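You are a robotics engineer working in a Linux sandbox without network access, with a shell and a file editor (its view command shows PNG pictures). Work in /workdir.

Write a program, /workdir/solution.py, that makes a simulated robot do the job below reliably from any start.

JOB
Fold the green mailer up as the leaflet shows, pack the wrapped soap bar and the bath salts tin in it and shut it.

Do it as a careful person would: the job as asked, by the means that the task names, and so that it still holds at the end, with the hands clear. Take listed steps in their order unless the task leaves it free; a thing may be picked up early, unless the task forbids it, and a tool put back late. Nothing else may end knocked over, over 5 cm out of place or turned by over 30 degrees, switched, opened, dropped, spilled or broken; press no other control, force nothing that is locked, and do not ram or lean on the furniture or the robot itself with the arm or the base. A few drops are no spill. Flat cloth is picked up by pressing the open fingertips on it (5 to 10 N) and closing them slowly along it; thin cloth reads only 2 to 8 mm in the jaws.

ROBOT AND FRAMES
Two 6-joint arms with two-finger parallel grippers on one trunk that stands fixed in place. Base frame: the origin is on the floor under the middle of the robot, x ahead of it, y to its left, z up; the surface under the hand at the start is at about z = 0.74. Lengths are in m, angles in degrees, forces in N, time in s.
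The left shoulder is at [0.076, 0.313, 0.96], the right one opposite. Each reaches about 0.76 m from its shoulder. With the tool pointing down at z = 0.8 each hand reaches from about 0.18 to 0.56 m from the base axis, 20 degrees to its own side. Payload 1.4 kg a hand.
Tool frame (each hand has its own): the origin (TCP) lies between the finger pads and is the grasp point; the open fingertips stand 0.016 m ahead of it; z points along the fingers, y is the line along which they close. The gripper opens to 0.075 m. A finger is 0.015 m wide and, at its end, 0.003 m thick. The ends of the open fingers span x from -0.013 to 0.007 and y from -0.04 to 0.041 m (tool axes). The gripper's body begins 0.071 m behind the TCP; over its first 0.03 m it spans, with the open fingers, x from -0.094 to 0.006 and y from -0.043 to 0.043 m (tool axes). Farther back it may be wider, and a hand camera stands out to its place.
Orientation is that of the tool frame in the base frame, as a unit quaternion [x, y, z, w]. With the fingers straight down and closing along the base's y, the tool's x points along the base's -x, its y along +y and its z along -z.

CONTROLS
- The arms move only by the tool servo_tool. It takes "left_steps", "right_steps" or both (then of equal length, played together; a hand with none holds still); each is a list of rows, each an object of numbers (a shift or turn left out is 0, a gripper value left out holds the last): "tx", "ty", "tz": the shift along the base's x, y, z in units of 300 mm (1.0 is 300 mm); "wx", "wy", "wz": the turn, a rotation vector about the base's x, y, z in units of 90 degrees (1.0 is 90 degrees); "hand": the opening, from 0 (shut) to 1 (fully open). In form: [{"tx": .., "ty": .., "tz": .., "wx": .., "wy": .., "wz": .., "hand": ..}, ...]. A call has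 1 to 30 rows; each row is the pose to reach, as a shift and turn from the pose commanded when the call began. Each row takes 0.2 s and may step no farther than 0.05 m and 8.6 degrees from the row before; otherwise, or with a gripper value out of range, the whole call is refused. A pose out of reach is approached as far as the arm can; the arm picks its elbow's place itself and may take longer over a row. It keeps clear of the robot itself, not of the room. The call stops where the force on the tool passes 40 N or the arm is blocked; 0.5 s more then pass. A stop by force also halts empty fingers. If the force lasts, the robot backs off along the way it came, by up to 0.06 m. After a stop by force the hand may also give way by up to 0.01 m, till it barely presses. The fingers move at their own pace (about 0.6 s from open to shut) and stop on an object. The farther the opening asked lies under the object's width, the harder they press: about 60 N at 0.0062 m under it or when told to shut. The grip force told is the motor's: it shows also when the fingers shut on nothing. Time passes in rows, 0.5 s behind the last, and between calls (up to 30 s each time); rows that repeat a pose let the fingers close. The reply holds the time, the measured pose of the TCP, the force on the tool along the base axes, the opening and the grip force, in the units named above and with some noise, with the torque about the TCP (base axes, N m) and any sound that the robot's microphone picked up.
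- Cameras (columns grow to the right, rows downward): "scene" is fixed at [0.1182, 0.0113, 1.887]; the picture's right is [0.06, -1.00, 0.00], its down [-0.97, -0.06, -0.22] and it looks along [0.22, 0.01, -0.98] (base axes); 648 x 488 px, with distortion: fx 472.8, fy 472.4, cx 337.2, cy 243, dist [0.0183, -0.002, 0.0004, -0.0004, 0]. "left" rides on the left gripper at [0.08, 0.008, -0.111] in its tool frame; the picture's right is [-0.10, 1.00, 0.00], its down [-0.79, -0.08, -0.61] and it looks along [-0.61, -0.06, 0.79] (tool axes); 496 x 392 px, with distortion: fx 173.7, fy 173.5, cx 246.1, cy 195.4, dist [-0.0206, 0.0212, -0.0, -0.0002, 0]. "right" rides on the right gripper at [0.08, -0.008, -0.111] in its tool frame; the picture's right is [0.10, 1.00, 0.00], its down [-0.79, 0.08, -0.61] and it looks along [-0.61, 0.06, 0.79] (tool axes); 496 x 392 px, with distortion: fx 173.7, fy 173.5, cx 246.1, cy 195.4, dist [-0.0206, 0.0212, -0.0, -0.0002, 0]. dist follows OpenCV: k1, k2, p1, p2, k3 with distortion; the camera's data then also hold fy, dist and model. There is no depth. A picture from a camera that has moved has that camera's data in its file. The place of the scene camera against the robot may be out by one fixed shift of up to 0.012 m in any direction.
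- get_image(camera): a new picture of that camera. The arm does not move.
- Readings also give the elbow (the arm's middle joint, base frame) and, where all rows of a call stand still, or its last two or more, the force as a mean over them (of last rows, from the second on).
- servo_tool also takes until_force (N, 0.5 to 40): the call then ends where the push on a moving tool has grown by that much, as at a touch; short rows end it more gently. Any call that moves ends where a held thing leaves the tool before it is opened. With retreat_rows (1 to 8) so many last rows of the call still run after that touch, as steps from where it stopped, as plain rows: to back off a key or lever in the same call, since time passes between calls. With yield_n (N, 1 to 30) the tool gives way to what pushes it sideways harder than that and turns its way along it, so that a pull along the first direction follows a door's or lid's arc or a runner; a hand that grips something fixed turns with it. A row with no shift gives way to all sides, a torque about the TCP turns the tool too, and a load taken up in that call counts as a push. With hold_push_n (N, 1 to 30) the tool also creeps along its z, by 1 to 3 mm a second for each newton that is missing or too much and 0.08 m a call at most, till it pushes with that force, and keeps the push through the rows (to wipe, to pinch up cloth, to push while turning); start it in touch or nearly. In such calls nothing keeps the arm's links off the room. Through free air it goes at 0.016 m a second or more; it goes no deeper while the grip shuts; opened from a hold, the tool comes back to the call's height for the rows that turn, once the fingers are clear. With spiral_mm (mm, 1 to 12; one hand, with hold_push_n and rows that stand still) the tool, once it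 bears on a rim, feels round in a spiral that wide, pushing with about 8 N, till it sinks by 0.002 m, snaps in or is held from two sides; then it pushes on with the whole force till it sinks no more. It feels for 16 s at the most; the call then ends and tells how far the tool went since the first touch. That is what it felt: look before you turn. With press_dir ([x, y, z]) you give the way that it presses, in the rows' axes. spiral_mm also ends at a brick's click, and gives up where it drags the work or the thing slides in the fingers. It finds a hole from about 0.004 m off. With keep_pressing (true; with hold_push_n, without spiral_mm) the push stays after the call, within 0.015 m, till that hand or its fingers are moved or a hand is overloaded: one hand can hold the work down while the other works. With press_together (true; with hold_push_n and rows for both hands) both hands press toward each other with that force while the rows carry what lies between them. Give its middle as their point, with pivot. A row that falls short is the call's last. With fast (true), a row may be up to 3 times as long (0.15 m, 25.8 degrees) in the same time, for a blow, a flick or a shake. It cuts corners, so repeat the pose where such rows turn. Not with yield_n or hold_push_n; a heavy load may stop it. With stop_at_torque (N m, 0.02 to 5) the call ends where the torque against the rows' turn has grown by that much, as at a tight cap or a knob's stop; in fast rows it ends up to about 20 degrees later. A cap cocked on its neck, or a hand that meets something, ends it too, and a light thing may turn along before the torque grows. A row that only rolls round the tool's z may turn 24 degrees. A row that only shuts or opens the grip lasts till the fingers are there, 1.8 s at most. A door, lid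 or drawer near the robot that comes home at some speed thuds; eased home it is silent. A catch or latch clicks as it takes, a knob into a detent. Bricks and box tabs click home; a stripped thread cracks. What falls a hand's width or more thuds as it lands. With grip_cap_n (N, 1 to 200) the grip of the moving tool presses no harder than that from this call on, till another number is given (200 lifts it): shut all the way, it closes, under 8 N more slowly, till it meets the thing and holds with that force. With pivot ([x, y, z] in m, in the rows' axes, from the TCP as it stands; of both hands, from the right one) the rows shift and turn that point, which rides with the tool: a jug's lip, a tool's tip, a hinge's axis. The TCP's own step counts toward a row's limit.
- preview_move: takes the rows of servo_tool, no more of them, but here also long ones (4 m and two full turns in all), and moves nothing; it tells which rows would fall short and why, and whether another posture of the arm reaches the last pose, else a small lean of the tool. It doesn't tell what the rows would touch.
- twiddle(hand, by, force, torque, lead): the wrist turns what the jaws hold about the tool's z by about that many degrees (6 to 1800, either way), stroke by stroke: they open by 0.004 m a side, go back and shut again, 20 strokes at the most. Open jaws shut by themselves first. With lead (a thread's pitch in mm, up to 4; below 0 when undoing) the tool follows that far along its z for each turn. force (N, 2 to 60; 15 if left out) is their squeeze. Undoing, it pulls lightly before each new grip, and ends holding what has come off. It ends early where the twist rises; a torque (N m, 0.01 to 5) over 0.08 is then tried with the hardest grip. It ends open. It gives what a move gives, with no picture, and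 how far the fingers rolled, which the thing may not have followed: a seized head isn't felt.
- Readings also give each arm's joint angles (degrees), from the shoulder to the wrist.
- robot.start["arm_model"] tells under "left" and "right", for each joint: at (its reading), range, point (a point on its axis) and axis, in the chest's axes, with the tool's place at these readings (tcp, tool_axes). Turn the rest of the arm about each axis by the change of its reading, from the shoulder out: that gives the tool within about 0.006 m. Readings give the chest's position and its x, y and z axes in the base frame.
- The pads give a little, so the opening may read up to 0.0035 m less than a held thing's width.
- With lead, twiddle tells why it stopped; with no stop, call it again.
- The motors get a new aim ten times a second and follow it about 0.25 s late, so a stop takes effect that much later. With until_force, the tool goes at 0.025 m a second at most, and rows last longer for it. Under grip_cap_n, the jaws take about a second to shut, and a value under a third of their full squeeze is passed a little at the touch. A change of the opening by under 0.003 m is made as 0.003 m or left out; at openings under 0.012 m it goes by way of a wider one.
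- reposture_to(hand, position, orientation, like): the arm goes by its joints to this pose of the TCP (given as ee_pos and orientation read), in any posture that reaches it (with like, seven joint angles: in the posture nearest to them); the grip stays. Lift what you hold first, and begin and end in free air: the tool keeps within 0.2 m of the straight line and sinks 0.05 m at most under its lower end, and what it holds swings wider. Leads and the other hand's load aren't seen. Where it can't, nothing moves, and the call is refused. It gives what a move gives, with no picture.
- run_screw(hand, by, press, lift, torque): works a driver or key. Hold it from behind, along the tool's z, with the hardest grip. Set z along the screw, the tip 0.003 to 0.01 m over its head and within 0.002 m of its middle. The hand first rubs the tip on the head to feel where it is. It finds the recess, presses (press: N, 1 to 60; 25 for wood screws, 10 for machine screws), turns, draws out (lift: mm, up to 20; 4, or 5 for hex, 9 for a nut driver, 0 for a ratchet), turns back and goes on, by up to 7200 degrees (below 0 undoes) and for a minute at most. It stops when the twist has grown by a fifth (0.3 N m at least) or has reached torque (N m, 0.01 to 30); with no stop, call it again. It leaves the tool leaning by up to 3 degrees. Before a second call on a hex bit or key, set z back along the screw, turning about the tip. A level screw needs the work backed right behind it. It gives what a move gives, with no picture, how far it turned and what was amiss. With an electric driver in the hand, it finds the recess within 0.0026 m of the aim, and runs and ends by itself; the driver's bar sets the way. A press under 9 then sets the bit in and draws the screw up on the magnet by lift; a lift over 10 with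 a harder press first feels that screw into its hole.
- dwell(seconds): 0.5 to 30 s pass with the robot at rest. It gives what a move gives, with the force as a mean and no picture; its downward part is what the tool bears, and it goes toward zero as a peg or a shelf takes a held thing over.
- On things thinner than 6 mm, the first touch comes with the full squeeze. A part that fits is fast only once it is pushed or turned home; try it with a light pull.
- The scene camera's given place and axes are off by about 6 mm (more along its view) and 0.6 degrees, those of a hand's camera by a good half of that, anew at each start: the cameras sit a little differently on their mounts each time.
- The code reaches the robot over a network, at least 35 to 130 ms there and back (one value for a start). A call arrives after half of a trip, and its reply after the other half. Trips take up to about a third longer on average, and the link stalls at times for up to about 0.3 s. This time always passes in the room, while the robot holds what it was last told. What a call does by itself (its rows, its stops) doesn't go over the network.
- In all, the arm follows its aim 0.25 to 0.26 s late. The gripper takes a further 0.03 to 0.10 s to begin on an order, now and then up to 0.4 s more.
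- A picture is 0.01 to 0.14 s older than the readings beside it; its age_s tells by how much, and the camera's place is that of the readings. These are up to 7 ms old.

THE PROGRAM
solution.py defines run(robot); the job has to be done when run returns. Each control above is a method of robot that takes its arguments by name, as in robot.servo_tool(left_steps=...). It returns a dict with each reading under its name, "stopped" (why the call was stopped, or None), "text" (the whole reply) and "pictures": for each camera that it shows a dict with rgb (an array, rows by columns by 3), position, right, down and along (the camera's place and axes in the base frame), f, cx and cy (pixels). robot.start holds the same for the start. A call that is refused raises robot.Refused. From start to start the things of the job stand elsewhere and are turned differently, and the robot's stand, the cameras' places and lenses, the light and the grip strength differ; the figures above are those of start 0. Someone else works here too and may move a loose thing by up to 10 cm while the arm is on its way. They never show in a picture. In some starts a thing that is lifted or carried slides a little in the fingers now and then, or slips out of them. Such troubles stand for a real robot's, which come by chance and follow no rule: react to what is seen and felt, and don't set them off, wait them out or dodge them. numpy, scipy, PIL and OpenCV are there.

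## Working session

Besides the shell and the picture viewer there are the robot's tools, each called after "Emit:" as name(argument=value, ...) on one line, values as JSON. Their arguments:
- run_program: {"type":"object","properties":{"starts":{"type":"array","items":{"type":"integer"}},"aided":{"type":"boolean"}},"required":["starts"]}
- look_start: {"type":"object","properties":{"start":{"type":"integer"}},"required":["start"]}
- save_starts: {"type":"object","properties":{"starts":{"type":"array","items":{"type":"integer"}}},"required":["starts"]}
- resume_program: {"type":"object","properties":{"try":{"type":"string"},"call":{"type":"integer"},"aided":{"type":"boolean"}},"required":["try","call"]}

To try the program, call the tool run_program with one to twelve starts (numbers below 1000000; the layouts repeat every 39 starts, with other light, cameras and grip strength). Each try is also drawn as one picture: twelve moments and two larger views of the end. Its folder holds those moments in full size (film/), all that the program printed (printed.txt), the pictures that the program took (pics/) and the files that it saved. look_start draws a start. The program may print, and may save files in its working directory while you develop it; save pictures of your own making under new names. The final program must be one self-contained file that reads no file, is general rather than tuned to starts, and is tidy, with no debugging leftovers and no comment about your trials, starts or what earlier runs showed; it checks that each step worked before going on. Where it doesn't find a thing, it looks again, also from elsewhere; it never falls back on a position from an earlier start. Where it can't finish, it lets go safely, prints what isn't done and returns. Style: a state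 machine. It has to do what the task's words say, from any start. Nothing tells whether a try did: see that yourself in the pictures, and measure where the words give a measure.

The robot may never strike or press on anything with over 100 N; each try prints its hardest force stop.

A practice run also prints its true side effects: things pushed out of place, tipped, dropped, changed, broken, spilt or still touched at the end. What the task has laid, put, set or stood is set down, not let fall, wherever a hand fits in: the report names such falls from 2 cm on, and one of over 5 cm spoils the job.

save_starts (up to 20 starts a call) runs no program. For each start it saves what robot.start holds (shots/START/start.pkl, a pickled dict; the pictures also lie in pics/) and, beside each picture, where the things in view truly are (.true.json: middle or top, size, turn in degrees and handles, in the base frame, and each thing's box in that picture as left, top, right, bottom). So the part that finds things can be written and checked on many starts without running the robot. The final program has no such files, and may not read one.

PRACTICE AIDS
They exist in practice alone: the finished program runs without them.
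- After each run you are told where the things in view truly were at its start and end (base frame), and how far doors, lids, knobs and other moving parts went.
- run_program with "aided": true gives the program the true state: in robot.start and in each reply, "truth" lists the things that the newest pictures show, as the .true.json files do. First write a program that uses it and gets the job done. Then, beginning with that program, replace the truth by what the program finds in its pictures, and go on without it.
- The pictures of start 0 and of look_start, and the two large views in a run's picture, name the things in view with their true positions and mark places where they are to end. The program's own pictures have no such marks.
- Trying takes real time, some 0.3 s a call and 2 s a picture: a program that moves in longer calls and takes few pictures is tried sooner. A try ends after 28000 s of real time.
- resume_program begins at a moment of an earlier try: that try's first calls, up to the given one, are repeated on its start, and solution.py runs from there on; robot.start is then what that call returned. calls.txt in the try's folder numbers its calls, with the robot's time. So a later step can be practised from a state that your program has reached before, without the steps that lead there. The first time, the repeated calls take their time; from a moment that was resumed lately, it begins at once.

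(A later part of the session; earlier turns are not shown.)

```bash
cd /workdir && cat src/f_see.py src/f_table.py src/f_track.py
```

```text
# ---------------------------------------------------------------- seeing the mailer

GREEN, NOT_GREEN = 0.10, 0.07          # greenness of the board at least, and of the room at most


def outline_matches(view, mailer, reach):
    """Finds the green outline within reach pixels of where the model has it.

    Gives the rim points that were found, their places in the picture and the outward normals there.
    """
    points, ways = mailer.rim()
    uv = view.project(points)
    along = view.project(points + ways * 1e-3) - uv
    normals = along[:, ::-1] * vec(1, -1) / (np.linalg.norm(along, axis=1)[:, None] + 1e-9)
    mask = mailer.silhouette(view).astype(np.float32)
    outer, inner = sample(mask, np.stack([uv + 3 * normals, uv - 3 * normals]))
    normals[outer > inner] *= -1
    seen = np.flatnonzero((np.abs(outer - inner) > 0.9) & view.inside(uv, 4))
    if not len(seen):
        return seen, uv[seen], normals[seen]
    uv, normals = uv[seen], normals[seen]
    s, k = np.arange(-reach - 3, reach + 3.01, 0.5), 6
    line = uv[:, None] + normals[:, None] * s[None, :, None]
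    green, colour = sample(view.green, line), sample(view.colour, line)
    edge = (green[:, :-2 * k] > GREEN) & (green[:, 2 * k:] < NOT_GREEN) & \
        (colour[:, 2 * k:, 1] > 0.8 * colour[:, :-2 * k, 1])
    score = edge * (green[:, k - 2:-k - 2] - green[:, k + 2:-k + 2]) * np.exp(-0.5 * (s[k:-k] / reach) ** 2)
    best, rows = score.argmax(1), np.arange(len(seen))
    found = score[rows, best] > 0.02
    window = colour[rows[:, None], best[:, None] + np.arange(2 * k + 1)]
    step = window[:, 0] - window[:, -1]
    share = np.einsum('nkc,nc->nk', window - window[:, -1:], step) / ((step * step).sum(1)[:, None] + 1e-6)
    offset = s[best] + (np.clip(share, -0.2, 1.2).sum(1) - 0.5) * 0.5
    return seen[found], (uv + normals * offset[:, None])[found], normals[found]


def search_blank(views):
    """The flat blank's place on the table, from its green shape, and how well that fits (1 is perfect)."""
    cell, x0, y0, size = 0.005, -0.15, -0.7, 280
    X, Y = np.meshgrid(x0 + cell * np.arange(size), y0 + cell * np.arange(size), indexing='ij')
    grid = np.stack([X, Y, np.full_like(X, TABLE)], -1)
    votes, counts = np.zeros((2, size, size), np.float32)
    for view in views:
        uv = view.project(grid)
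        green, light = sample(view.green, uv), sample(view.soft[..., 1], uv)
        known = view.inside(uv) & ((green > GREEN) | (light > 0.6 * np.median(view.soft[..., 1])))
        votes += known * np.where(green > GREEN, 1.0, -0.6)
        counts += known
    evidence = (votes / np.maximum(counts, 1)).astype(np.float32)
    best, half = (-1.0,), 68
    for yaw in range(-180, 180, 4):
        shape = np.zeros((2 * half + 1,) * 2, np.float32)
        for outline in OUTLINE.values():
            cells = (outline @ rz(yaw).T)[:, 1::-1] / cell + half
            cv2.fillPoly(shape, [np.round(cells * 16).astype(np.int32)], 1, shift=4)
        pattern = 2 * shape - cv2.dilate(shape, np.ones((9, 9)))
        score = cv2.matchTemplate(evidence, pattern, cv2.TM_CCORR) / shape.sum()
        i, j = np.unravel_index(score.argmax(), score.shape)
        best = max(best, (float(score[i, j]), x0 + (i + half) * cell, y0 + (j + half) * cell, yaw))
    return Mailer.lying(*best[1:]), best[0]


def locate_camera(view, mailer, reaches=(24, 16, 10, 5, 3, 3)):
    """Fits the view's pose to the mailer.  Gives the weight matrix of that fit, or None for a poor one."""
    prior, x = view.pose, np.zeros(6)
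    for reach in reaches:
        chosen, uv, normals = outline_matches(view, mailer, reach)
        points = mailer.rim(chosen)[0]

        def misfit(x):
            return np.r_[((view.project(points, prior.nudged(x)) - uv) * normals).sum(1), x / np.repeat([0.02, 0.1], 3)]

        fit = least_squares(misfit, x, loss='cauchy', f_scale=reach / 5, x_scale=0.01, max_nfev=15)
        x = fit.x
        view.pose = prior.nudged(x)
    if (np.abs(fit.fun[:-6]) < 0.8).sum() < 90:
        view.pose = prior
        return None
    return fit.jac.T @ fit.jac


FINGER_MARK = mm(6.3, 0, 15.2)          # midway between the two places where the fingers look 3 mm thick


def fingertips(views, mount):
    """Where the middle between the open fingertips lies in the camera's axes, or None if they are not made out."""
    step = 0.25
    Y, Z = np.meshgrid(np.arange(-60, 60, step), np.arange(36, -4, -step))
    uv = views[0].lens(mount.inverse()(np.stack([np.full_like(Y, 6.0), Y, Z], -1) / 1000))
    found = []
    for view in views:
        light, rays = sample(view.colour[..., 1], uv), []
        for side in (-1, 1):
            columns = np.abs(Y[0] - side * 39) < 17
            patch, y = light[:, columns], Y[0, columns]
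            around = np.r_[patch[:120, :12].ravel(), patch[:120, -12:].ravel(), patch[:20].ravel()]
            ground, finger = np.median(around), np.percentile(patch[-50:], 15)
            dark = (ground - patch) / max(ground - finger, 1)
            dark = dark * cv2.dilate((dark > 0.5).astype(np.uint8), np.ones((21, 21)))
            widths = dark.sum(1) * step
            thin = np.flatnonzero(widths[:-10] < 3.0)
            if len(thin) and around.std() < 0.25 * (ground - finger):
                row = thin.max()
                band = dark[row:row + 8].sum(0)
                z = np.interp(3.0, widths[row:row + 2], Z[row:row + 2, 0])
                ray = mm(6, band @ y / (band.sum() + 1e-9), z) - mount.t
                rays.append(ray / ray[2])
        if len(rays) == 2:
            found.append(mount.R.T @ (rays[0] + rays[1]) / 2 * 0.078 / (rays[1][1] - rays[0][1]))
    return np.median(found, axis=0) if len(found) > 1 else None


def calibrate(rig, blank, views):
    """Fits both arms' errors and the blank's place to hand pictures of the flat blank.  Gives the blank."""
    marks = {name: fingertips([v for v in views if v.name == name], rig.arms[name].told_mount) for name in SIDES}
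    spread = np.r_[np.radians([1.2, 1.0, 1.0, 1.5, 1.5, 1.5]), [0.004] * 3, np.radians([0.5] * 3), np.radians([0.3] * 4)]
    floor = np.diag(np.r_[[0.0006] * 3, np.radians([0.15] * 3)] ** 2)
    shots = []
    for view in views:
        weight = locate_camera(view, blank)
        if weight is not None:
            whiten = np.linalg.inv(np.linalg.cholesky(np.linalg.inv(weight) * 1.5 + floor))
            shots.append((view, blank.pose.inverse() @ view.pose, whiten))
    if min(sum(view.name == name for view, _, _ in shots) for name in SIDES) < 4:
        raise Trouble('too few good pictures of the blank')

    def unpack(x):
        return blank.pose.nudged(np.r_[x[:2] * 0.03, 0, 0, 0, x[2] * 0.1]), \
            {'left': x[3:19] * spread, 'right': x[19:] * spread}

    def misfit(x):
        pose, errors = unpack(x)
        out = [x]
        for view, relative, whiten in shots:
            camera = rig.arms[view.name].camera_pose(view.q, view.lag, errors[view.name])
            out.append(whiten @ camera.minus(pose @ relative))
        for name, mark in marks.items():
            if mark is not None:
                out.append((rig.arms[name].mount(errors[name])(mark) - FINGER_MARK) / 0.0004)
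        return np.concatenate(out)

    fit = least_squares(misfit, np.zeros(35), loss='soft_l1', f_scale=2.0, max_nfev=25)
    pose, errors = unpack(fit.x)
    for name, arm in rig.arms.items():
        arm.errors = errors[name]
        arm.tip_in_camera = arm.mount(arm.errors).inverse() @ TIP
        rig.keys[name] = rig.here(name)
    for view in views:
        view.pose = rig.arms[view.name].camera_pose(view.q, view.lag)
    note('calibrated', len(shots), 'rms', np.sqrt((fit.fun[35:] ** 2).mean()), marks, fit.x)
    return Mailer(pose)


# ---------------------------------------------------------------- seeing the table and the things on it

class Grid:
    """Level cells at one height; rows run along x and columns along y."""

    def __init__(self, centre, half, cell, z=TABLE):
        self.cell = cell
        self.xs, self.ys = (c + cell * np.arange(-round(h / cell), round(h / cell) + 1) for c, h in zip(centre, half))
        X, Y = np.meshgrid(self.xs, self.ys, indexing='ij')
        self.points = np.stack([X, Y, np.full_like(X, z)], -1)

    def cover(self, polygons):
        """1 in the cells under these polygons, else 0."""
        mask = np.zeros(self.points.shape[:2], np.float32)
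        for polygon in polygons:
            cells = (polygon[:, :2] - self.points[0, 0, :2])[:, ::-1] / self.cell
            cv2.fillPoly(mask, [np.round(cells * 16).astype(np.int32)], 1, shift=4)
        return mask


def whole_table(z=TABLE):
    return Grid((0.5, 0), (0.4, 0.68), 0.005, z)


def grown(mask, cells):
    return cv2.dilate(mask.astype(np.float32), np.ones((2 * cells + 1,) * 2))


def balance(views, blank):
    """Finds each camera's colour gains from the table round the blank, and applies them to these views."""
    grid = whole_table()
    under = grid.cover(blank.outlines())
    ring, gains = grown(under, 12) > grown(under, 3), {}
    for name in {view.name for view in views}:
        seen = np.vstack([view.colours(grid.points)[ring] for view in views if view.name == name])
        seen = seen[seen[:, 1] > 0.7 * np.percentile(seen[seen[:, 1] > 0, 1], 70)]
        gains[name] = TABLE_COLOUR / np.median(seen, axis=0)
    for view in views:
        view.balance(gains[view.name])
    return gains


class Table:
    """For each y, the stretch of x over which the table top is free: from its near edge to what stands at the back."""

    def __init__(self, views, blank, things):
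        grid = whole_table()
        colours = np.array([view.colours(grid.points) for view in views])
        lit = colours[..., 1] > 65
        like = lit & (np.abs(greenness(colours) - greenness(TABLE_COLOUR)) < 0.011)
        share = cv2.blur(like.sum(0) / np.maximum(lit.sum(0), 1), (3, 3))
        loose = grown(grid.cover([thing.outline() for thing in things]), 5)
        under = grown(grid.cover(blank.outlines()), 2)
        free = (share > 0.45) | (loose > 0)
        middle = np.searchsorted(grid.xs, np.clip(blank.pose.t[0], 0.33, 0.42))
        blocked = cv2.morphologyEx((~free & (under == 0)).astype(np.uint8), cv2.MORPH_OPEN, np.ones((4, 4))) > 0
        blocked[0] = blocked[-1] = True
        self.ys = grid.ys
        self.far = minimum_filter1d(median_filter(grid.xs[middle + blocked[middle:].argmax(0)], 7), 5)
        edges = grid.xs[middle - blocked[middle::-1].argmax(0)]
        self.near = np.percentile(edges[np.abs(grid.ys) < 0.4], 60)

    def clearance(self, points, radii=0.0):
        """How far balls about these points keep from what stands at the back, which leans away as it rises."""
        sideways = np.linspace(-0.06, 0.06, 13)
        far = np.interp(points[:, 1:2] + sideways, self.ys, self.far) + 0.4 * np.maximum(points[:, 2:] - TABLE, 0)
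        return (np.hypot(np.maximum(far - points[:, :1], 0), sideways).min(1) - radii).min()


class Thing:
    """The soap bar, known by the brown band on its top, or the round purple tin."""
    HEIGHT = 0.018

    def __init__(self, name, side, width):
        self.name, self.side, self.width, self.round = name, side, width, name == 'tin'
        self.shape = np.array([rz(a) @ vec(width / 2, 0, 0) for a in range(0, 360, 20)] if self.round else
                              [vec(0.035 * x, width / 2 * y, 0) for x, y in ((1, 1), (-1, 1), (-1, -1), (1, -1))])
        self.pose = None

    def outline(self):
        return self.pose(self.shape)

    def marks(self, view, grid):
        """From 1 where the view shows the thing's colour to -1 where it shows another; 0 where it is dark."""
        colours = view.colours(grid.points)
        green, warm = greenness(colours), warmth(colours)
        beyond = np.minimum(-0.02 - green, 0.015 - warm) / 0.012 if self.round else \
            np.minimum((warm - 0.068) / 0.025, (0.03 - green) / 0.01)
        return (np.clip(beyond, -1, 1) * (colours.sum(-1) > 170)).astype(np.float32)

    def hints(self, views):
        """The places on the table that show most of the thing's colour, best first."""
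        grid = whole_table(TABLE + self.HEIGHT)
        marks = np.array([self.marks(view, grid) for view in views])
        share = np.maximum(marks, 0).sum(0) / ((marks != 0).sum(0) + 1)
        score = cv2.GaussianBlur(share, (0, 0), 2.5) - 1.5 * cv2.GaussianBlur(share, (0, 0), 8)
        peaks = (score > grown(score, 8) - 1e-6) & (score > 0.02) & (grid.points[..., 0] > BODY_FRONT)
        return grid.points[peaks][np.argsort(-score[peaks])][:4]

    def fit(self, views, near, reach=0.018):
        """How well the thing fits within reach of a place (1 is perfect), and its best pose there."""
        top, cell, half = vec(near[0], near[1], TABLE + self.HEIGHT), 0.0015, 44
        grid, stencil = Grid(top, (reach + half * cell,) * 2, cell, top[2]), Grid((0, 0), (half * cell,) * 2, cell)
        yaws, scores, weight = [0] if self.round else range(0, 180, 3), 0.0, 0.15
        for view in views:
            marks, ray = self.marks(view, grid), view.pose.t - top
            share = unit(ray)[2] ** 3 * min(1.5, view.f[0] / np.linalg.norm(ray) / 600)
            foot = np.clip(ray * self.HEIGHT / (ray[2] + self.HEIGHT), -0.03, 0.03)
            maps = []
            for yaw in yaws:
                corners = np.vstack([self.shape, self.shape + foot]) if self.round else self.shape * vec(1, 0.37, 0)
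                inner = stencil.cover([cv2.convexHull((corners @ rz(yaw).T)[:, :2].astype(np.float32))[:, 0]])
                ring = grown(inner, 5) - inner
                maps.append(cv2.matchTemplate(marks, inner / inner.sum() - ring / ring.sum(), cv2.TM_CCORR) / 2)
            scores += share * np.array(maps)
            weight += share * np.sqrt((marks != 0)[half // 2:-half // 2, half // 2:-half // 2].mean())
        k, i, j = np.unravel_index(scores.argmax(), scores.shape)
        return float(scores.max() / weight), Pose((grid.xs[i + half], grid.ys[j + half], TABLE), rz(yaws[k]))

    def find(self, views):
        """Looks for the thing all over the table, and tells whether it was found."""
        score, pose = max((self.fit(views, hint) for hint in self.hints(views)), key=lambda fit: fit[0], default=(0, None))
        if score > 0.3:
            self.pose = pose
        return score > 0.3


# ---------------------------------------------------------------- following the mailer as it is folded

class Sight:
    """A view made ready to be compared with the mailer.  doubt is the uncertainty of its pose (m, degrees)."""

    def __init__(self, view, doubt):
        self.view, self.told = view, view.pose
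        self.doubt = np.repeat([doubt[0], np.radians(doubt[1])], 3)
        light, plain = view.soft[..., 1], view.green < 0.085
        robot = (light < 72) & (warmth(view.soft) < 0.04) | (light > 175) & (view.name == 'scene')
        self.covered = cv2.morphologyEx((plain & robot).astype(np.float32), cv2.MORPH_OPEN, np.ones((4, 4)))
        self.vote = (np.where(plain, -1, 1) * (1 - self.covered)).astype(np.float32)

    def edges(self, mailer, mask):
        """The rim points at which the green should be seen to end: numbers, places, picture places and normals."""
        view, (points, ways) = self.view, mailer.rim()
        faces, eye = mailer.R[RIM_PANEL, :, 2], view.pose.t - points
        facing, far = np.sign((faces * eye).sum(1))[:, None], np.linalg.norm(eye, axis=1)
        cut_pixels = RIM_CUT * (np.cross(ways, faces) * eye).sum(1) * CARD * view.f[0] / far ** 2
        points = points + faces * facing * CARD / 2
        uv = view.project(points)
        along = view.project(points + ways * 1e-3) - uv
        normals = facing * along[:, ::-1] * vec(-1, 1) / (np.linalg.norm(along, axis=1)[:, None] + 1e-9)
        behind = sample(mask, (uv + 2.5 * normals)[None])[0]
        covered = sample(self.covered, np.stack([uv - 2 * normals, uv + 2 * normals])).max(0)
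        seen = np.flatnonzero(((cut_pixels > 0.45) | (behind == 0)) & (covered < 0.3) & view.inside(uv, 4)
                              & (eye @ view.pose.R[:, 2] < -0.02))
        seen = seen[~mailer.hides(points[seen], view.pose.t)]
        return seen, points[seen], uv[seen], normals[seen]

    def drops(self, uv, normals, reach):
        """How clearly (0 to 1) the green ends within reach pixels of each place, and how far out."""
        if not len(uv):
            return np.zeros(0), np.zeros(0)
        s = np.arange(-reach - 1.5, reach + 1.6, 0.5)
        line = uv[:, None] + normals[:, None] * s[None, :, None]
        green, free = sample(self.view.green, line), sample(self.covered, line + 1.5 * normals[:, None]) < 0.3
        drop = (green[:, :-4] - green[:, 4:]) * (green[:, :-4] > 0.075) * free[:, 4:]
        rows, s = np.arange(len(uv)), s[2:-2]
        nearness = np.exp(-0.5 * (s / reach) ** 2)
        best = (np.minimum(drop, 0.04 + drop / 8) * nearness)[:, 1:-1].argmax(1) + 1
        before, peak, after = (drop[rows, best + k] for k in (-1, 0, 1))
        offset = s[best] + np.clip(0.25 * (after - before) / np.maximum(2 * peak - before - after, 1e-4), -0.5, 0.5)
        return np.clip(peak / 0.03 - 0.4, 0, 1) * nearness[best] ** 0.5, offset

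    def agreement(self, mailer, reach=2.0):
        """How well this mailer agrees with the picture: a score, and the clearness of each edge point."""
        mask = mailer.silhouette(self.view)
        clear = self.drops(*self.edges(mailer, mask)[2:], reach)[0]
        pixel = 100 * np.linalg.norm(self.view.pose.t - mailer.pose.t) / self.view.f[0]
        return (clear - 0.3).sum() + 0.25 * pixel ** 2 * cv2.mean(self.vote * mask)[0] * mask.size, clear


def refine(sights, mailer, spreads, reaches):
    """Fits the mailer's pose, the creases named in spreads and the cameras' poses to the edges in the pictures."""
    loose, first = [NAMES.index(name) for name in spreads], mailer
    size = 3 + len(loose)
    spread = np.concatenate([(0.02, 0.02, 0.2), np.radians(list(spreads.values())), *[s.doubt for s in sights]])
    x = np.concatenate([np.zeros(size), *[s.view.pose.minus(s.told) for s in sights]])
    for reach in reaches:
        H, g = np.diag(spread ** -2.0), -x / spread ** 2
        hinges = [(mailer.at(*PANELS[name][1], 0, name), mailer.way(*PANELS[name][2], 0, name)) for name in spreads]
        for k, sight in enumerate(sights):
            view = sight.view
            seen, points, uv, normals = sight.edges(mailer, mailer.silhouette(view))
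            clear, offset = sight.drops(uv, normals, reach)
            slope = np.stack([((view.project(points + d) - uv) * normals).sum(1) for d in 1e-4 * np.eye(3)], 1) / 1e-4
            J = np.zeros((len(seen), len(x)))
            J[:, :2], J[:, 2] = slope[:, :2], np.cross(points - mailer.pose.t, slope)[:, 2]
            for j, (point, axis) in enumerate(hinges):
                J[:, 3 + j] = RIM_HANGS_ON[seen, loose[j]] * (np.cross(points - point, slope) @ axis)
            J[:, size + 6 * k:size + 6 * k + 6] = -np.hstack([slope, np.cross(points - view.pose.t, slope)])
            variance = 0.6 ** 2 + (0.0008 * np.linalg.norm(slope, axis=1)) ** 2
            weight = 0.3 * clear / (variance + offset ** 2 * min(1, 3 / reach) ** 2)
            H, g = H + J.T @ (J * weight[:, None]), g + J.T @ (weight * offset)
        x = x + np.linalg.solve(H, g)
        mailer = Mailer(first.pose.nudged(np.r_[x[:2], 0, 0, 0, x[2]]),
                        first.angles | {name: first.angles[name] + np.degrees(d) for name, d in zip(spreads, x[3:])})
        for sight, shift in zip(sights, x[size:].reshape(-1, 6)):
            sight.view.pose = sight.told.nudged(shift)
    return mailer


def likely_pose(scene, mailer):
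    """Where the mailer's outline fits the view from above best, within 0.14 m and 45 degrees of its pose."""
    view, best = scene.view, (-np.inf,)
    pixel = (view.pose.t[2] - TABLE) / view.f[0]
    reach, edge = int(0.14 / pixel), 300
    vote = np.pad(scene.vote, edge)
    for yaw in range(-45, 46, 3):
        turned = Mailer(Pose(mailer.pose.t, rz(yaw) @ mailer.pose.R), mailer.angles)
        mask = turned.silhouette(view).astype(np.float32)
        u, v, w, h = cv2.boundingRect(mask.astype(np.uint8))
        score = cv2.matchTemplate(vote[edge + v - reach:edge + v + h + reach, edge + u - reach:edge + u + w + reach],
                                  mask[v:v + h, u:u + w], cv2.TM_CCORR)
        _, top, _, place = cv2.minMaxLoc(score)
        best = max(best, (top - abs(yaw), place, yaw))
    uv = view.project(mailer.pose.t + np.array([(0, 0, 0), mm(1, 0, 0), mm(0, 1, 0)]))
    shift = np.linalg.solve((uv[1:] - uv[0]).T, np.subtract(best[1], reach))
    return Pose(mailer.pose.t + mm(*shift, 0), rz(best[2]) @ mailer.pose.R)


def track(sights, before, pose, angles, touched):
    """The mailer as the pictures show it, and the share of its edges that were found.

    pose is where it is expected, angles gives the expected angle and the range of each crease that has been worked on
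    since, and touched names the creases that are no longer flat.  The last sight is the view from above.
    """
    guess = Mailer(pose, before.angles | {name: angle for name, (angle, _) in angles.items()})
    spreads = {name: angles.get(name, (0, 3))[1] for name in NAMES if name in touched}
    poses, found = [pose, likely_pose(sights[-1], guess)], []

    def score(mailer):
        surprise = sum(min(4, 2 * ((mailer.angles[name] - angle) / within) ** 2) for name, (angle, within) in angles.items())
        return sum(sight.agreement(mailer)[0] for sight in sights) - surprise

    for start in poses[:1 + (gap(*poses) > 0.008)]:
        for sight in sights:
            sight.view.pose = sight.told
        mailer = refine(sights, Mailer(start, guess.angles), spreads, (8, 6, 4))
        for whole in (True, False):
            for name in (name for name in NAMES if name in angles):
                (angle, within), now = angles[name], mailer.angles[name]
                low, high = min(angle - within, before.angles[name] - 5), max(angle + within, before.angles[name] + 5)
                trials = [now, *np.arange(low, high, 3)] if whole else now + np.arange(-12, 13, 3)
                mailer = max((mailer.folded(**{name: trial}) for trial in trials), key=score)
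            mailer = refine(sights, mailer, spreads, (4, 3, 2) if whole else (2, 2, 2))
        found.append((score(mailer), np.concatenate([sight.agreement(mailer)[1] for sight in sights]).mean(), mailer))
    _, share, mailer = max(found, key=lambda fit: fit[0])
    return mailer, share
```

```bash
cd /workdir && cat src/g_job.py src/h_fold.py src/i_walls.py
```

```text
# ---------------------------------------------------------------- the job

LEFT, RIGHT = -1, 1
HAND = {LEFT: 'left', RIGHT: 'right'}
LETTER = {LEFT: 'L', RIGHT: 'R'}
PINS = {'front': (0, 44, (50, -4, 50), 19), 'lid': (-12, -34, (28, 28, 90), 17), 'wall': (28, 24, (30, 8, 90), 20),
        'side': (48, -18, (8, 12, 0), 16), 'wing': (40, -18, (15, 0, 90), 14)}
FRONT_PLAN = {10: (22, 6, 90, 40, -108), 45: (30, 16, 90, 40, -108), 90: (36, 25, 95, 42, -108),
              125: (42, 30, 105, 62, -106)}
FRONT_EAR_PLAN = {0: (20, 25, 90, 129, -72), 35: (25, 22, 90, 128, -80), 80: (50, 8, 80, 125, -92),
                  150: (38, -12, 80, 122, -76)}
BACK_EAR_PLAN = {0: (60, 10, 0, 128, 90), 80: (45, 30, 0, 128, 99), 150: (25, 53, 0, 128, 79)}
BACK_PLAN = {0: (74, 3, 0, 78, 86)}
ASTRIDE = (35, 26, 90)
DRAG_SPOTS = [(-190, -25), (190, -25), (-190, 30), (190, 30), (-115, -85), (115, -85), (-115, 85), (115, 85),
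              (-110, 185), (110, 185), (0, 255), (0, 170), (0, 0), (0, -85)]
ASIDE_DEPTHS = {LEFT: (0.5, 0.45, 0.4), RIGHT: (0.37, 0.33, 0.29)}
ASIDE_HEADINGS = {LEFT: (5,), RIGHT: (20, 50, 80, -20)}
PACKED_AT = {'soap': (-20, 3, 90), 'tin': (38, 0, 180)}
LOOKOUTS = [(0.27, 0.36, 0.95, -25), (0.36, 0.36, 0.93, 25), (0.40, 0.25, 0.99, -20), (0.30, 0.22, 0.97, -80)]
HOME = Mailer.lying(0.38, 0.0, -86).pose
PLACES = sorted((Mailer.lying(0.38 + 0.012 * i, 0.025 * j, -86 + 4 * k).pose
                 for i in range(-5, 9) for j in range(-3, 8) for k in range(-6, 6)),
                key=lambda pose: gap(pose, HOME) + 0.5 * abs(pose.t[0] - HOME.t[0]))
CREASE = 0.8                  # a crease's stiffness, in N m per radian and metre
YIELD, SET = 15.0, 0.6        # a crease keeps about this share of what it is bent beyond this angle
CREASE_LENGTH = {name: np.ptp(OUTLINE[name] @ vec(*PANELS[name][2], 0)) for name in NAMES[1:]}


def steps(first, last, size):
    return np.linspace(first, last, max(1, int(np.ceil(abs(last - first) / size))) + 1)


def between(table, at):
    """The row of a table of rows by number, interpolated."""
    return [np.interp(at, list(table), column) for column in np.transpose(list(table.values()))]


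def hand_axes(yaw, out=0.0, roll=0.0):
    """Fingers down with the camera on the side opposite the heading yaw; out tilts them toward that heading."""
    return rz(yaw) @ ry(-out) @ rx(roll) @ DOWN


class Job:
    def __init__(self, robot):
        self.rig = Rig(robot)
        self.box = self.table = None
        self.things = {'soap': Thing('soap', LEFT, 0.046), 'tin': Thing('tin', RIGHT, 0.051)}
        self.pinned = None

    def park_key(self, name, grip=None):
        side = self.rig.arms[name].side
        return Key((0.27, side * 0.36, 0.95), hand_axes(-side * 25), grip)

    def park(self, *names, grip=None):
        self.rig.move(speed=0.2, settle=1, **{name: self.park_key(name, grip) for name in names or SIDES})

    def survey(self):
        rig = self.rig
        self.park(grip=OPENING)
        views = [rig.look(name) for name in ('scene', *SIDES)]
        blank, score = search_blank(views)
        note('search', blank.pose.t, blank.yaw, score)
        shots = []
        for name in SIDES:
            side = rig.arms[name].side
            for x, y, z, yaw, out, roll in ((0.33, 0.10, 0.92, -20, 0, 0), (0.30, 0.02, 0.86, 10, 20, -15),
                                            (0.40, 0.02, 0.87, -50, 15, 15), (0.36, -0.03, 0.86, -90, 25, 0),
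                                            (0.28, 0.04, 0.85, -100, -5, -15), (0.38, 0.12, 0.85, -110, 10, 25),
                                            (0.35, 0.14, 0.85, -45, -10, -10)):
                rig.move(speed=0.2, settle=2, **{name: Key((x, side * y, z), hand_axes(side * yaw, out, side * roll))})
                shots.append(rig.look(name))
            self.park(name)
        self.box = calibrate(rig, blank, shots)
        scene = rig.look('scene')
        rig.gains = balance([*shots, scene], self.box)
        if locate_camera(scene, self.box, (16, 10, 5, 3, 3)) is not None:
            rig.scene_pose = scene.pose
        note('blank', self.box.pose.t, self.box.yaw, 'scene', scene.pose.minus(scene.told))
        views = [*shots, scene, *[rig.look(name) for name in SIDES]]
        for thing in self.things.values():
            if not thing.find(views):
                self.search(thing)
        self.table = Table(views, self.box, self.things.values())
        self.surveyed(views)

    def aside(self, thing):
        return np.linalg.norm(thing.pose.t - self.spot_for(thing)) < 0.04

    def withdraw(self):
        """Lets go, and takes both hands away along their fingers and upward."""
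        self.pinned = None
        for s, name in HAND.items():
            here = self.rig.here(name)
            here.grip = min(OPENING, self.rig.width(name) + 0.016)
            back = self.backed(here, 0.05)
            high = self.raised(back, max(0.0, 0.9 - back.pose.t[2]))
            for keys in ([here, here, here], [back], [high], [self.park_key(name)]):
                try:
                    self.go(s, keys, speed=0.1)
                except Trouble:
                    continue

    # ------------------------------------------------------------ hand poses about the mailer

    def axes(self, s, lean):
        """The axes of the hand on side s, for lean = (outward, toward the robot, twist).

        Upright and untwisted, the fingers close across the mailer's width and the camera is toward the robot;
        twisted by 90 degrees, the camera is on the hand's own side.
        """
        return self.box.pose.R @ rx(lean[1]) @ ry(s * lean[0]) @ rz(s * lean[2]) @ aim(-UP, (0, -1, 0))

    def key(self, s, x, y, z, lean, grip=0.0, **more):
        """A key at a place given in mm in the mailer's axes, with x counted toward the hand's own side."""
        return Key(self.box.at(s * x, y, z), self.axes(s, lean), grip, **more)

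    def go(self, s, keys, **more):
        self.rig.move(**{HAND[s]: keys}, **more)

    def ready(self, s, grip=0.0):
        """Beside the mailer, with a good view of it."""
        return self.key(s, 190, -30, 110, (18, 5, 10), grip)

    @staticmethod
    def backed(key, by):
        """The key drawn back along the fingers."""
        return Key(key.pose(vec(0, 0, -by)), key.pose.R, key.grip)

    @staticmethod
    def raised(key, by):
        return Key(key.pose.t + by * UP, key.pose.R, key.grip)

    def let_up(self, s):
        """The keys that take the pressing fingers off without dragging what they press on."""
        pose = self.rig.tip(HAND[s])
        return [Key(pose.t, pose.R, push=self.rig.keys[HAND[s]].push * UP / 3), Key(pose.t + 0.015 * UP, pose.R)]

    def over_pin(self, s, purpose):
        x, y, lean, _ = PINS[purpose]
        return self.key(s, max(x, 10) + 5, min(y, 0) - 12, 100, lean)

    def unpin(self, then=None):
        """Takes the hand that holds the mailer down away."""
        if self.pinned:
            (s, purpose), self.pinned = self.pinned, None
            self.go(s, [*self.let_up(s), self.over_pin(s, purpose), then or self.ready(s)], settle=0 if then else 1)

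    def pin(self, s, purpose):
        """Holds the base down with the shut fingers of this hand, out of the way of the other one's work."""
        if self.pinned == (s, purpose):
            return
        x, y, lean, force = PINS[purpose]
        over = self.over_pin(s, purpose)
        self.unpin(over if self.pinned and self.pinned[0] == s else None)
        self.pinned = (s, purpose)
        self.go(s, [over, self.key(s, x, y, 40, lean), self.key(s, x, y, 12, lean),
                    self.key(s, x, y, 3, lean, speed=0.04), self.key(s, x, y, 1, lean, push=-force * UP, wait=1)],
                squeeze=40)
        self.see()

    # ------------------------------------------------------------ folding

    def tip_up(self, s, panel, edge, normal, leans, stages, force, opening=0.0):
        """Bends an edge up off the table by friction: a finger pushes against it and rises.

        stages are the creases' angles on the way, and leans the hand's first and last lean.  An open hand stands
        astride the edge and pushes with the pad of its outer finger.
        """
        box, point = self.box, (s * edge[0], edge[1], 0, panel)
        out = box.way(*unit((s * normal[0], normal[1], 0)))
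        below = box.at(*point)[2] - TABLE - 0.002
        path = [shape.at(*point) - below * UP for shape in (box, *[box.folded(**stage) for stage in stages])]

        def key(stage, gap, push=0.0, down=0.0, up=0.0, speed=0.03, wait=0):
            R = self.axes(s, between(dict(zip((0, len(stages)), leans)), stage % len(path)))
            finger = R[:, 1] * np.sign(R[:, 1] @ out) * (opening / 2 if opening else -0.002)
            return Key(path[stage] + out * gap / 1000 - finger + up * UP, R, opening, -push * out - down * UP, wait, speed)

        gap = 8 + 300 * below
        self.go(s, [key(0, gap + 1, up=0.07, speed=None), key(0, gap + 1, up=0.012, speed=0.1), key(0, gap), key(0, gap, 0, 4)])
        self.go(s, [key(0, 0, force, 4), key(0, 0, force, 0.5, wait=1)])
        self.go(s, [*[key(stage, 0, force, speed=0.07) for stage in range(1, len(path))], key(-1, 0, force, wait=1)])
        self.peek(s, 'tipped')
        self.go(s, [key(-1, 4, speed=0.1), key(-1, 26, up=0.008, speed=0.1), key(-1, 36, up=0.06, speed=None), self.ready(s)])

    def on_face(self, s, panel, plan, angle, rest, gap=0.0, speed=0.06):
        """The key at which the shut fingers hold a panel at this angle by its outer face.

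        plan gives, for some angles, the hand's lean and the point of the panel that the fingertips bear on.
        """
        bent = self.box.folded(**{panel: angle})
        *lean, x, y = between(plan, angle)
        _, crease, axis, outline = PANELS[panel]
        lever = abs(np.cross((*axis, 0), mm(s * x, y, 0) - mm(*crease, 0))[2])
        sprung = np.clip(angle - rest, 0, YIELD + (1 - SET) * (angle - YIELD)) if angle > 0 else 0
        force = CREASE * CREASE_LENGTH[panel] * np.radians(sprung) / lever
        R = self.axes(s, lean)
        gap += bent.pierced(panel, Pose(bent.at(s * x, y, 0, panel), R)(FINGERS))
        return Key(bent.at(s * x, y, -gap, panel), R, 0.0, force * bent.way(0, 0, 1, panel), speed=speed)

    def press_over(self, s, panel, plan, start, end, hold):
        """With the fingers behind a panel: folds it from start to end, holds it, and lets it spring back gently."""
        rest, sprung_to = self.box.angles[panel], SET * (end - YIELD) - 10
        self.go(s, [self.on_face(s, panel, plan, a, rest) for a in steps(start, end, 8)])
        self.rig.trim(HAND[s], self.box.folded(**{panel: end}).way(0, 0, 1, panel)[None])
        self.peek(s, f'pressed {panel} {end}')
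        self.rig.wait(hold)
        back = [self.on_face(s, panel, plan, a, sprung_to + 22, speed=0.09) for a in steps(end, sprung_to, 10)]
        self.go(s, [*back, self.backed(back[-1], 0.07), self.ready(s)])
        self.see(**{panel: (88, 30)})

    def fold(self, s, panel, plan, end, hold):
        """Reaches behind a panel that stands off the table and folds it to this angle."""
        rest = self.box.angles[panel]
        behind = self.on_face(s, panel, plan, rest - 6, rest, gap=8)
        start = self.raised(behind, 0.07) if behind.pose.R[2, 2] < -0.7 else self.backed(behind, 0.045)
        self.go(s, [start, behind], settle=0)
        self.press_over(s, panel, plan, rest - 6, end, hold)


    # ------------------------------------------------------------ the front and back walls

    def lift_front(self):
        self.pin(RIGHT, 'front')
        self.tip_up(LEFT, 'front', (55, -117.6), (0, -1), [(8, 4, 90), (16, -16, 90)],
                    [dict(front=a) for a in (18, 32, 45)], 6, 0.066)
        self.see(front=(16, 18))

    def lift_lid(self):
        self.pin(RIGHT, 'lid')
        self.tip_up(LEFT, 'wingL', (104, 215.6), (0.345, 0.938), [(8, 25, 70)] * 2,
                    [dict(back=a / 4, lid=a) for a in (20, 35, 50)], 5)
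        self.see(lid=(18, 20), back=(2, 8), wingL=(0, 12))

    def on_wing(self, back, lid, wing, grip, force=0.0, low=0.0, out=0.0, **more):
        """The key at which the left hand has the lid's left wing between its fingers."""
        box, slant = self.box.folded(back=back, lid=lid, wingL=wing), -14
        R = aim(box.way(cos(slant), sin(slant), 0, 'wingL'), box.way(0, -1, 0, 'wingL'))
        return Key(box.at(-94 - out * cos(slant), 180 - out * sin(slant), -low, 'wingL'), R, grip,
                   force * box.way(0, 0, 1, 'back'), **more)

    def fold_back_wall(self):
        """Takes the raised lid by its wing and folds the back wall over with it, the lid staying upright."""
        self.pin(RIGHT, 'lid')
        lid, key = self.box.angles['lid'], self.on_wing
        beside = key(0, lid, 42, 0.046, low=16, out=50, speed=0.08)
        self.go(LEFT, [Key(beside.pose.t + self.box.way(-0.01, -0.03, 0.045), beside.pose.R, 0.046), beside,
                       key(0, lid, 42, 0.046, low=16, out=3, speed=0.05)])
        self.go(LEFT, [key(3, lid + 5, 37, 0.02, low=5, speed=0.04), key(5, lid + 10, 30, 0.006, speed=0.04)])
        self.go(LEFT, key(5, lid + 10, 30, 0.0, wait=5), squeeze=40)
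        self.peek(LEFT, 'gripped')
        self.go(LEFT, [key(a, lid + 12, 26, 0.0, 0.8) for a in steps(10, 55, 10)] +
                [key(a, np.interp(a, (55, 160), (lid + 12, -68)), np.interp(a, (55, 160), (24, 10)), 0.0,
                     np.interp(a, (140, 160), (2, 3.5)))
                 for a in steps(63, 160, 10)], speed=0.08)
        self.rig.trim('left', self.box.folded(back=160).way(0, 0, 1, 'back')[None])
        self.peek(LEFT, 'back over')
        self.rig.wait(12)
        self.go(LEFT, [key(a, np.interp(a, (88, 160), (-24, -68)), 10, 0.0,
                           np.interp(a, (88, 160), (0, 2))) for a in steps(150, 88, 10)], speed=0.08)
        self.go(LEFT, [key(88, -24, 10, 0.04, wait=3), key(88, -24, 15, 0.04, out=65),
                       self.key(LEFT, 220, 60, 150, (50, 0, 20)), self.ready(LEFT)])
        self.see(back=(86, 25), lid=(-30, 25), wingL=(8, 20))

    def fold_front_wall(self):
        """Pushes the raised front wall up by its edge, then over by its face."""
        self.pin(RIGHT, 'wall')
        box, rest = self.box, self.box.angles['front']

        def key(angle, gap, push=0.0, down=0.0, lift=0.0, speed=0.04):
            edge = box.folded(front=angle).at(-40, -117.6, 0, 'front')
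            return Key(edge + box.way(0, -gap / 1000) + (lift - 0.008) * UP,
                       self.axes(LEFT, between(FRONT_PLAN, angle)[:3]), 0.0,
                       push * box.way(0, 1, 0.5 * (angle > rest)) - down * UP, speed=speed)

        self.go(LEFT, [key(rest, 10, lift=0.07, speed=None), key(rest, 10, lift=0.02, speed=0.08), key(rest, 10),
                       key(rest, 10, 0, 1), key(rest, 2, 3, 1), key(rest, 2, 3)])
        self.go(LEFT, [key(a, 2, np.interp(a, (40, 60), (3, 2.5))) for a in steps(rest, 60, 5)])
        self.peek(LEFT, '60')
        self.press_over(LEFT, 'front', FRONT_PLAN, 70, 150, 10)

    def touch_up(self, s, panel):
        """Pushes a wall that leans outward upright."""
        self.pin(-s, 'side')
        rest, plan = self.box.angles[panel], FRONT_PLAN if panel == 'front' else BACK_PLAN
        behind = self.on_face(s, panel, plan, rest - 4, rest, gap=7)
        start = self.backed(behind, 0.05)
        self.go(s, [start, behind, *[self.on_face(s, panel, plan, a, rest - 12) for a in (rest, 97)]])
        self.rig.trim(HAND[s], self.box.way(0, 1)[None], most=0.006)
        self.peek(s, 'touch up')
        self.go(s, [behind, start, self.ready(s)])
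        self.see(**{panel: (88, 12)})

    # ------------------------------------------------------------ the side walls

    def fold_ear(self, s, wall):
        self.pin(-s, 'side')
        self.fold(s, f'ear{wall}{LETTER[s]}', FRONT_EAR_PLAN if wall == 'F' else BACK_EAR_PLAN, 156, 5)

    def lift_flap(self, s):
        self.pin(-s, 'side')
        top, inner = 'top' + LETTER[s], 'inner' + LETTER[s]
        self.tip_up(s, inner, (217, -30), (1, 0), [(4, 6, 0), (-18, 10, 0)],
                    [{top: a / 2, inner: a / 2} for a in (20, 35, 50)], 5.5, 0.066)
        self.see(**{top: (8, 10), inner: (8, 16)})

    def on_flap(self, s, outer, top, inner, reach, side, force, opening=0.0, off=3.5, **more):
        """The key at which one finger bears on the inner wall, reach mm from its crease, with these creases' angles."""
        letter = LETTER[s]
        box = self.box.folded(**{'outer' + letter: outer, 'top' + letter: top, 'inner' + letter: inner})
        R = self.axes(s, (side, 12, 0))
        out = R[:, 1] * np.sign(R[:, 1] @ box.way(s, 0))
        way = unit(box.way(0, 0, 1, 'top' + letter) + box.way(0, 0, 1, 'inner' + letter))
        return Key(box.at(s * (157.6 + reach), -8, -off, 'inner' + letter) + out * opening / 2000, R, opening / 1000,
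                   force * way, **more)

    def roll_side(self, s):
        """Slides under the raised flap, stands the outer wall up and rolls the inner wall in over the ears."""
        def flap(*a, **more):
            return self.on_flap(s, *a, **more)

        self.pin(-s, 'side')
        self.go(s, [self.key(s, 245, -20, 60, (30, 10, 0)), self.key(s, 236, -8, 14, (54, 10, 0)),
                    *[self.key(s, x, -8, z, (54, 10, 0), speed=0.05) for x, z in ((230, 4), (200, 3), (170, 4))]])
        self.go(s, [flap(15, 10, 42, 11, 52, 1.5), flap(35, 10, 40, 11, 45, 1.5), flap(55, 10, 35, 11, 38, 1.5),
                    flap(75, 10, 32, 10, 32, 1.5), flap(91, 12, 28, 10, 28, 1.5)], speed=0.06)
        self.peek(s, 'outer up')
        self.go(s, [flap(91, 35, 28, 10, 24, 3.5, 38, wait=2), flap(91, 65, 28, 10, 18, 4, 38, off=2.5),
                    flap(91, 92, 28, 10, 10, 4, 38, off=1.5), flap(90, 90, 45, 22, 5, 3, 38, off=1)], speed=0.04)
        self.peek(s, '135')
        self.go(s, [flap(90, 90, 60, 32, 2, 2.5, 30, off=1), flap(90, 90, 75, 40, 0, 2, 22, off=1)], speed=0.04)
        self.peek(s, 'rolled')
        self.go(s, [self.key(s, 88.4, y, z, (0, front, 0), 0.018)
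                    for y, z, front in ((-8, 22, 15), (10, 30, 35), (30, 30, 52))], speed=0.06)
        self.peek(s, 'leaned')
        lean, clicks = (0, 52, 0), self.rig.clicks
        for force in (12, 16):
            self.go(s, self.key(s, 88.4, 30, 28, lean, wait=7), squeeze=3)
            self.peek(s, 'pinched')
            self.go(s, self.key(s, 88.4, 30, 21, lean, push=-force * UP, wait=3), speed=0.02)
            self.peek(s, 'pressed')
            self.go(s, self.key(s, 88.4, 30, 28, lean, 0.016, wait=2), speed=0.04)
            if self.rig.clicks > clicks:
                break
        self.go(s, [self.key(s, 88.4, 30, 30, lean, 0.03, wait=1), self.key(s, 88.4, 0, 90, (0, 40, 0), 0.03),
                    self.ready(s)], squeeze=40)
        self.see(**{name + LETTER[s]: (90, 10) for name in ('outer', 'top', 'inner')})
```

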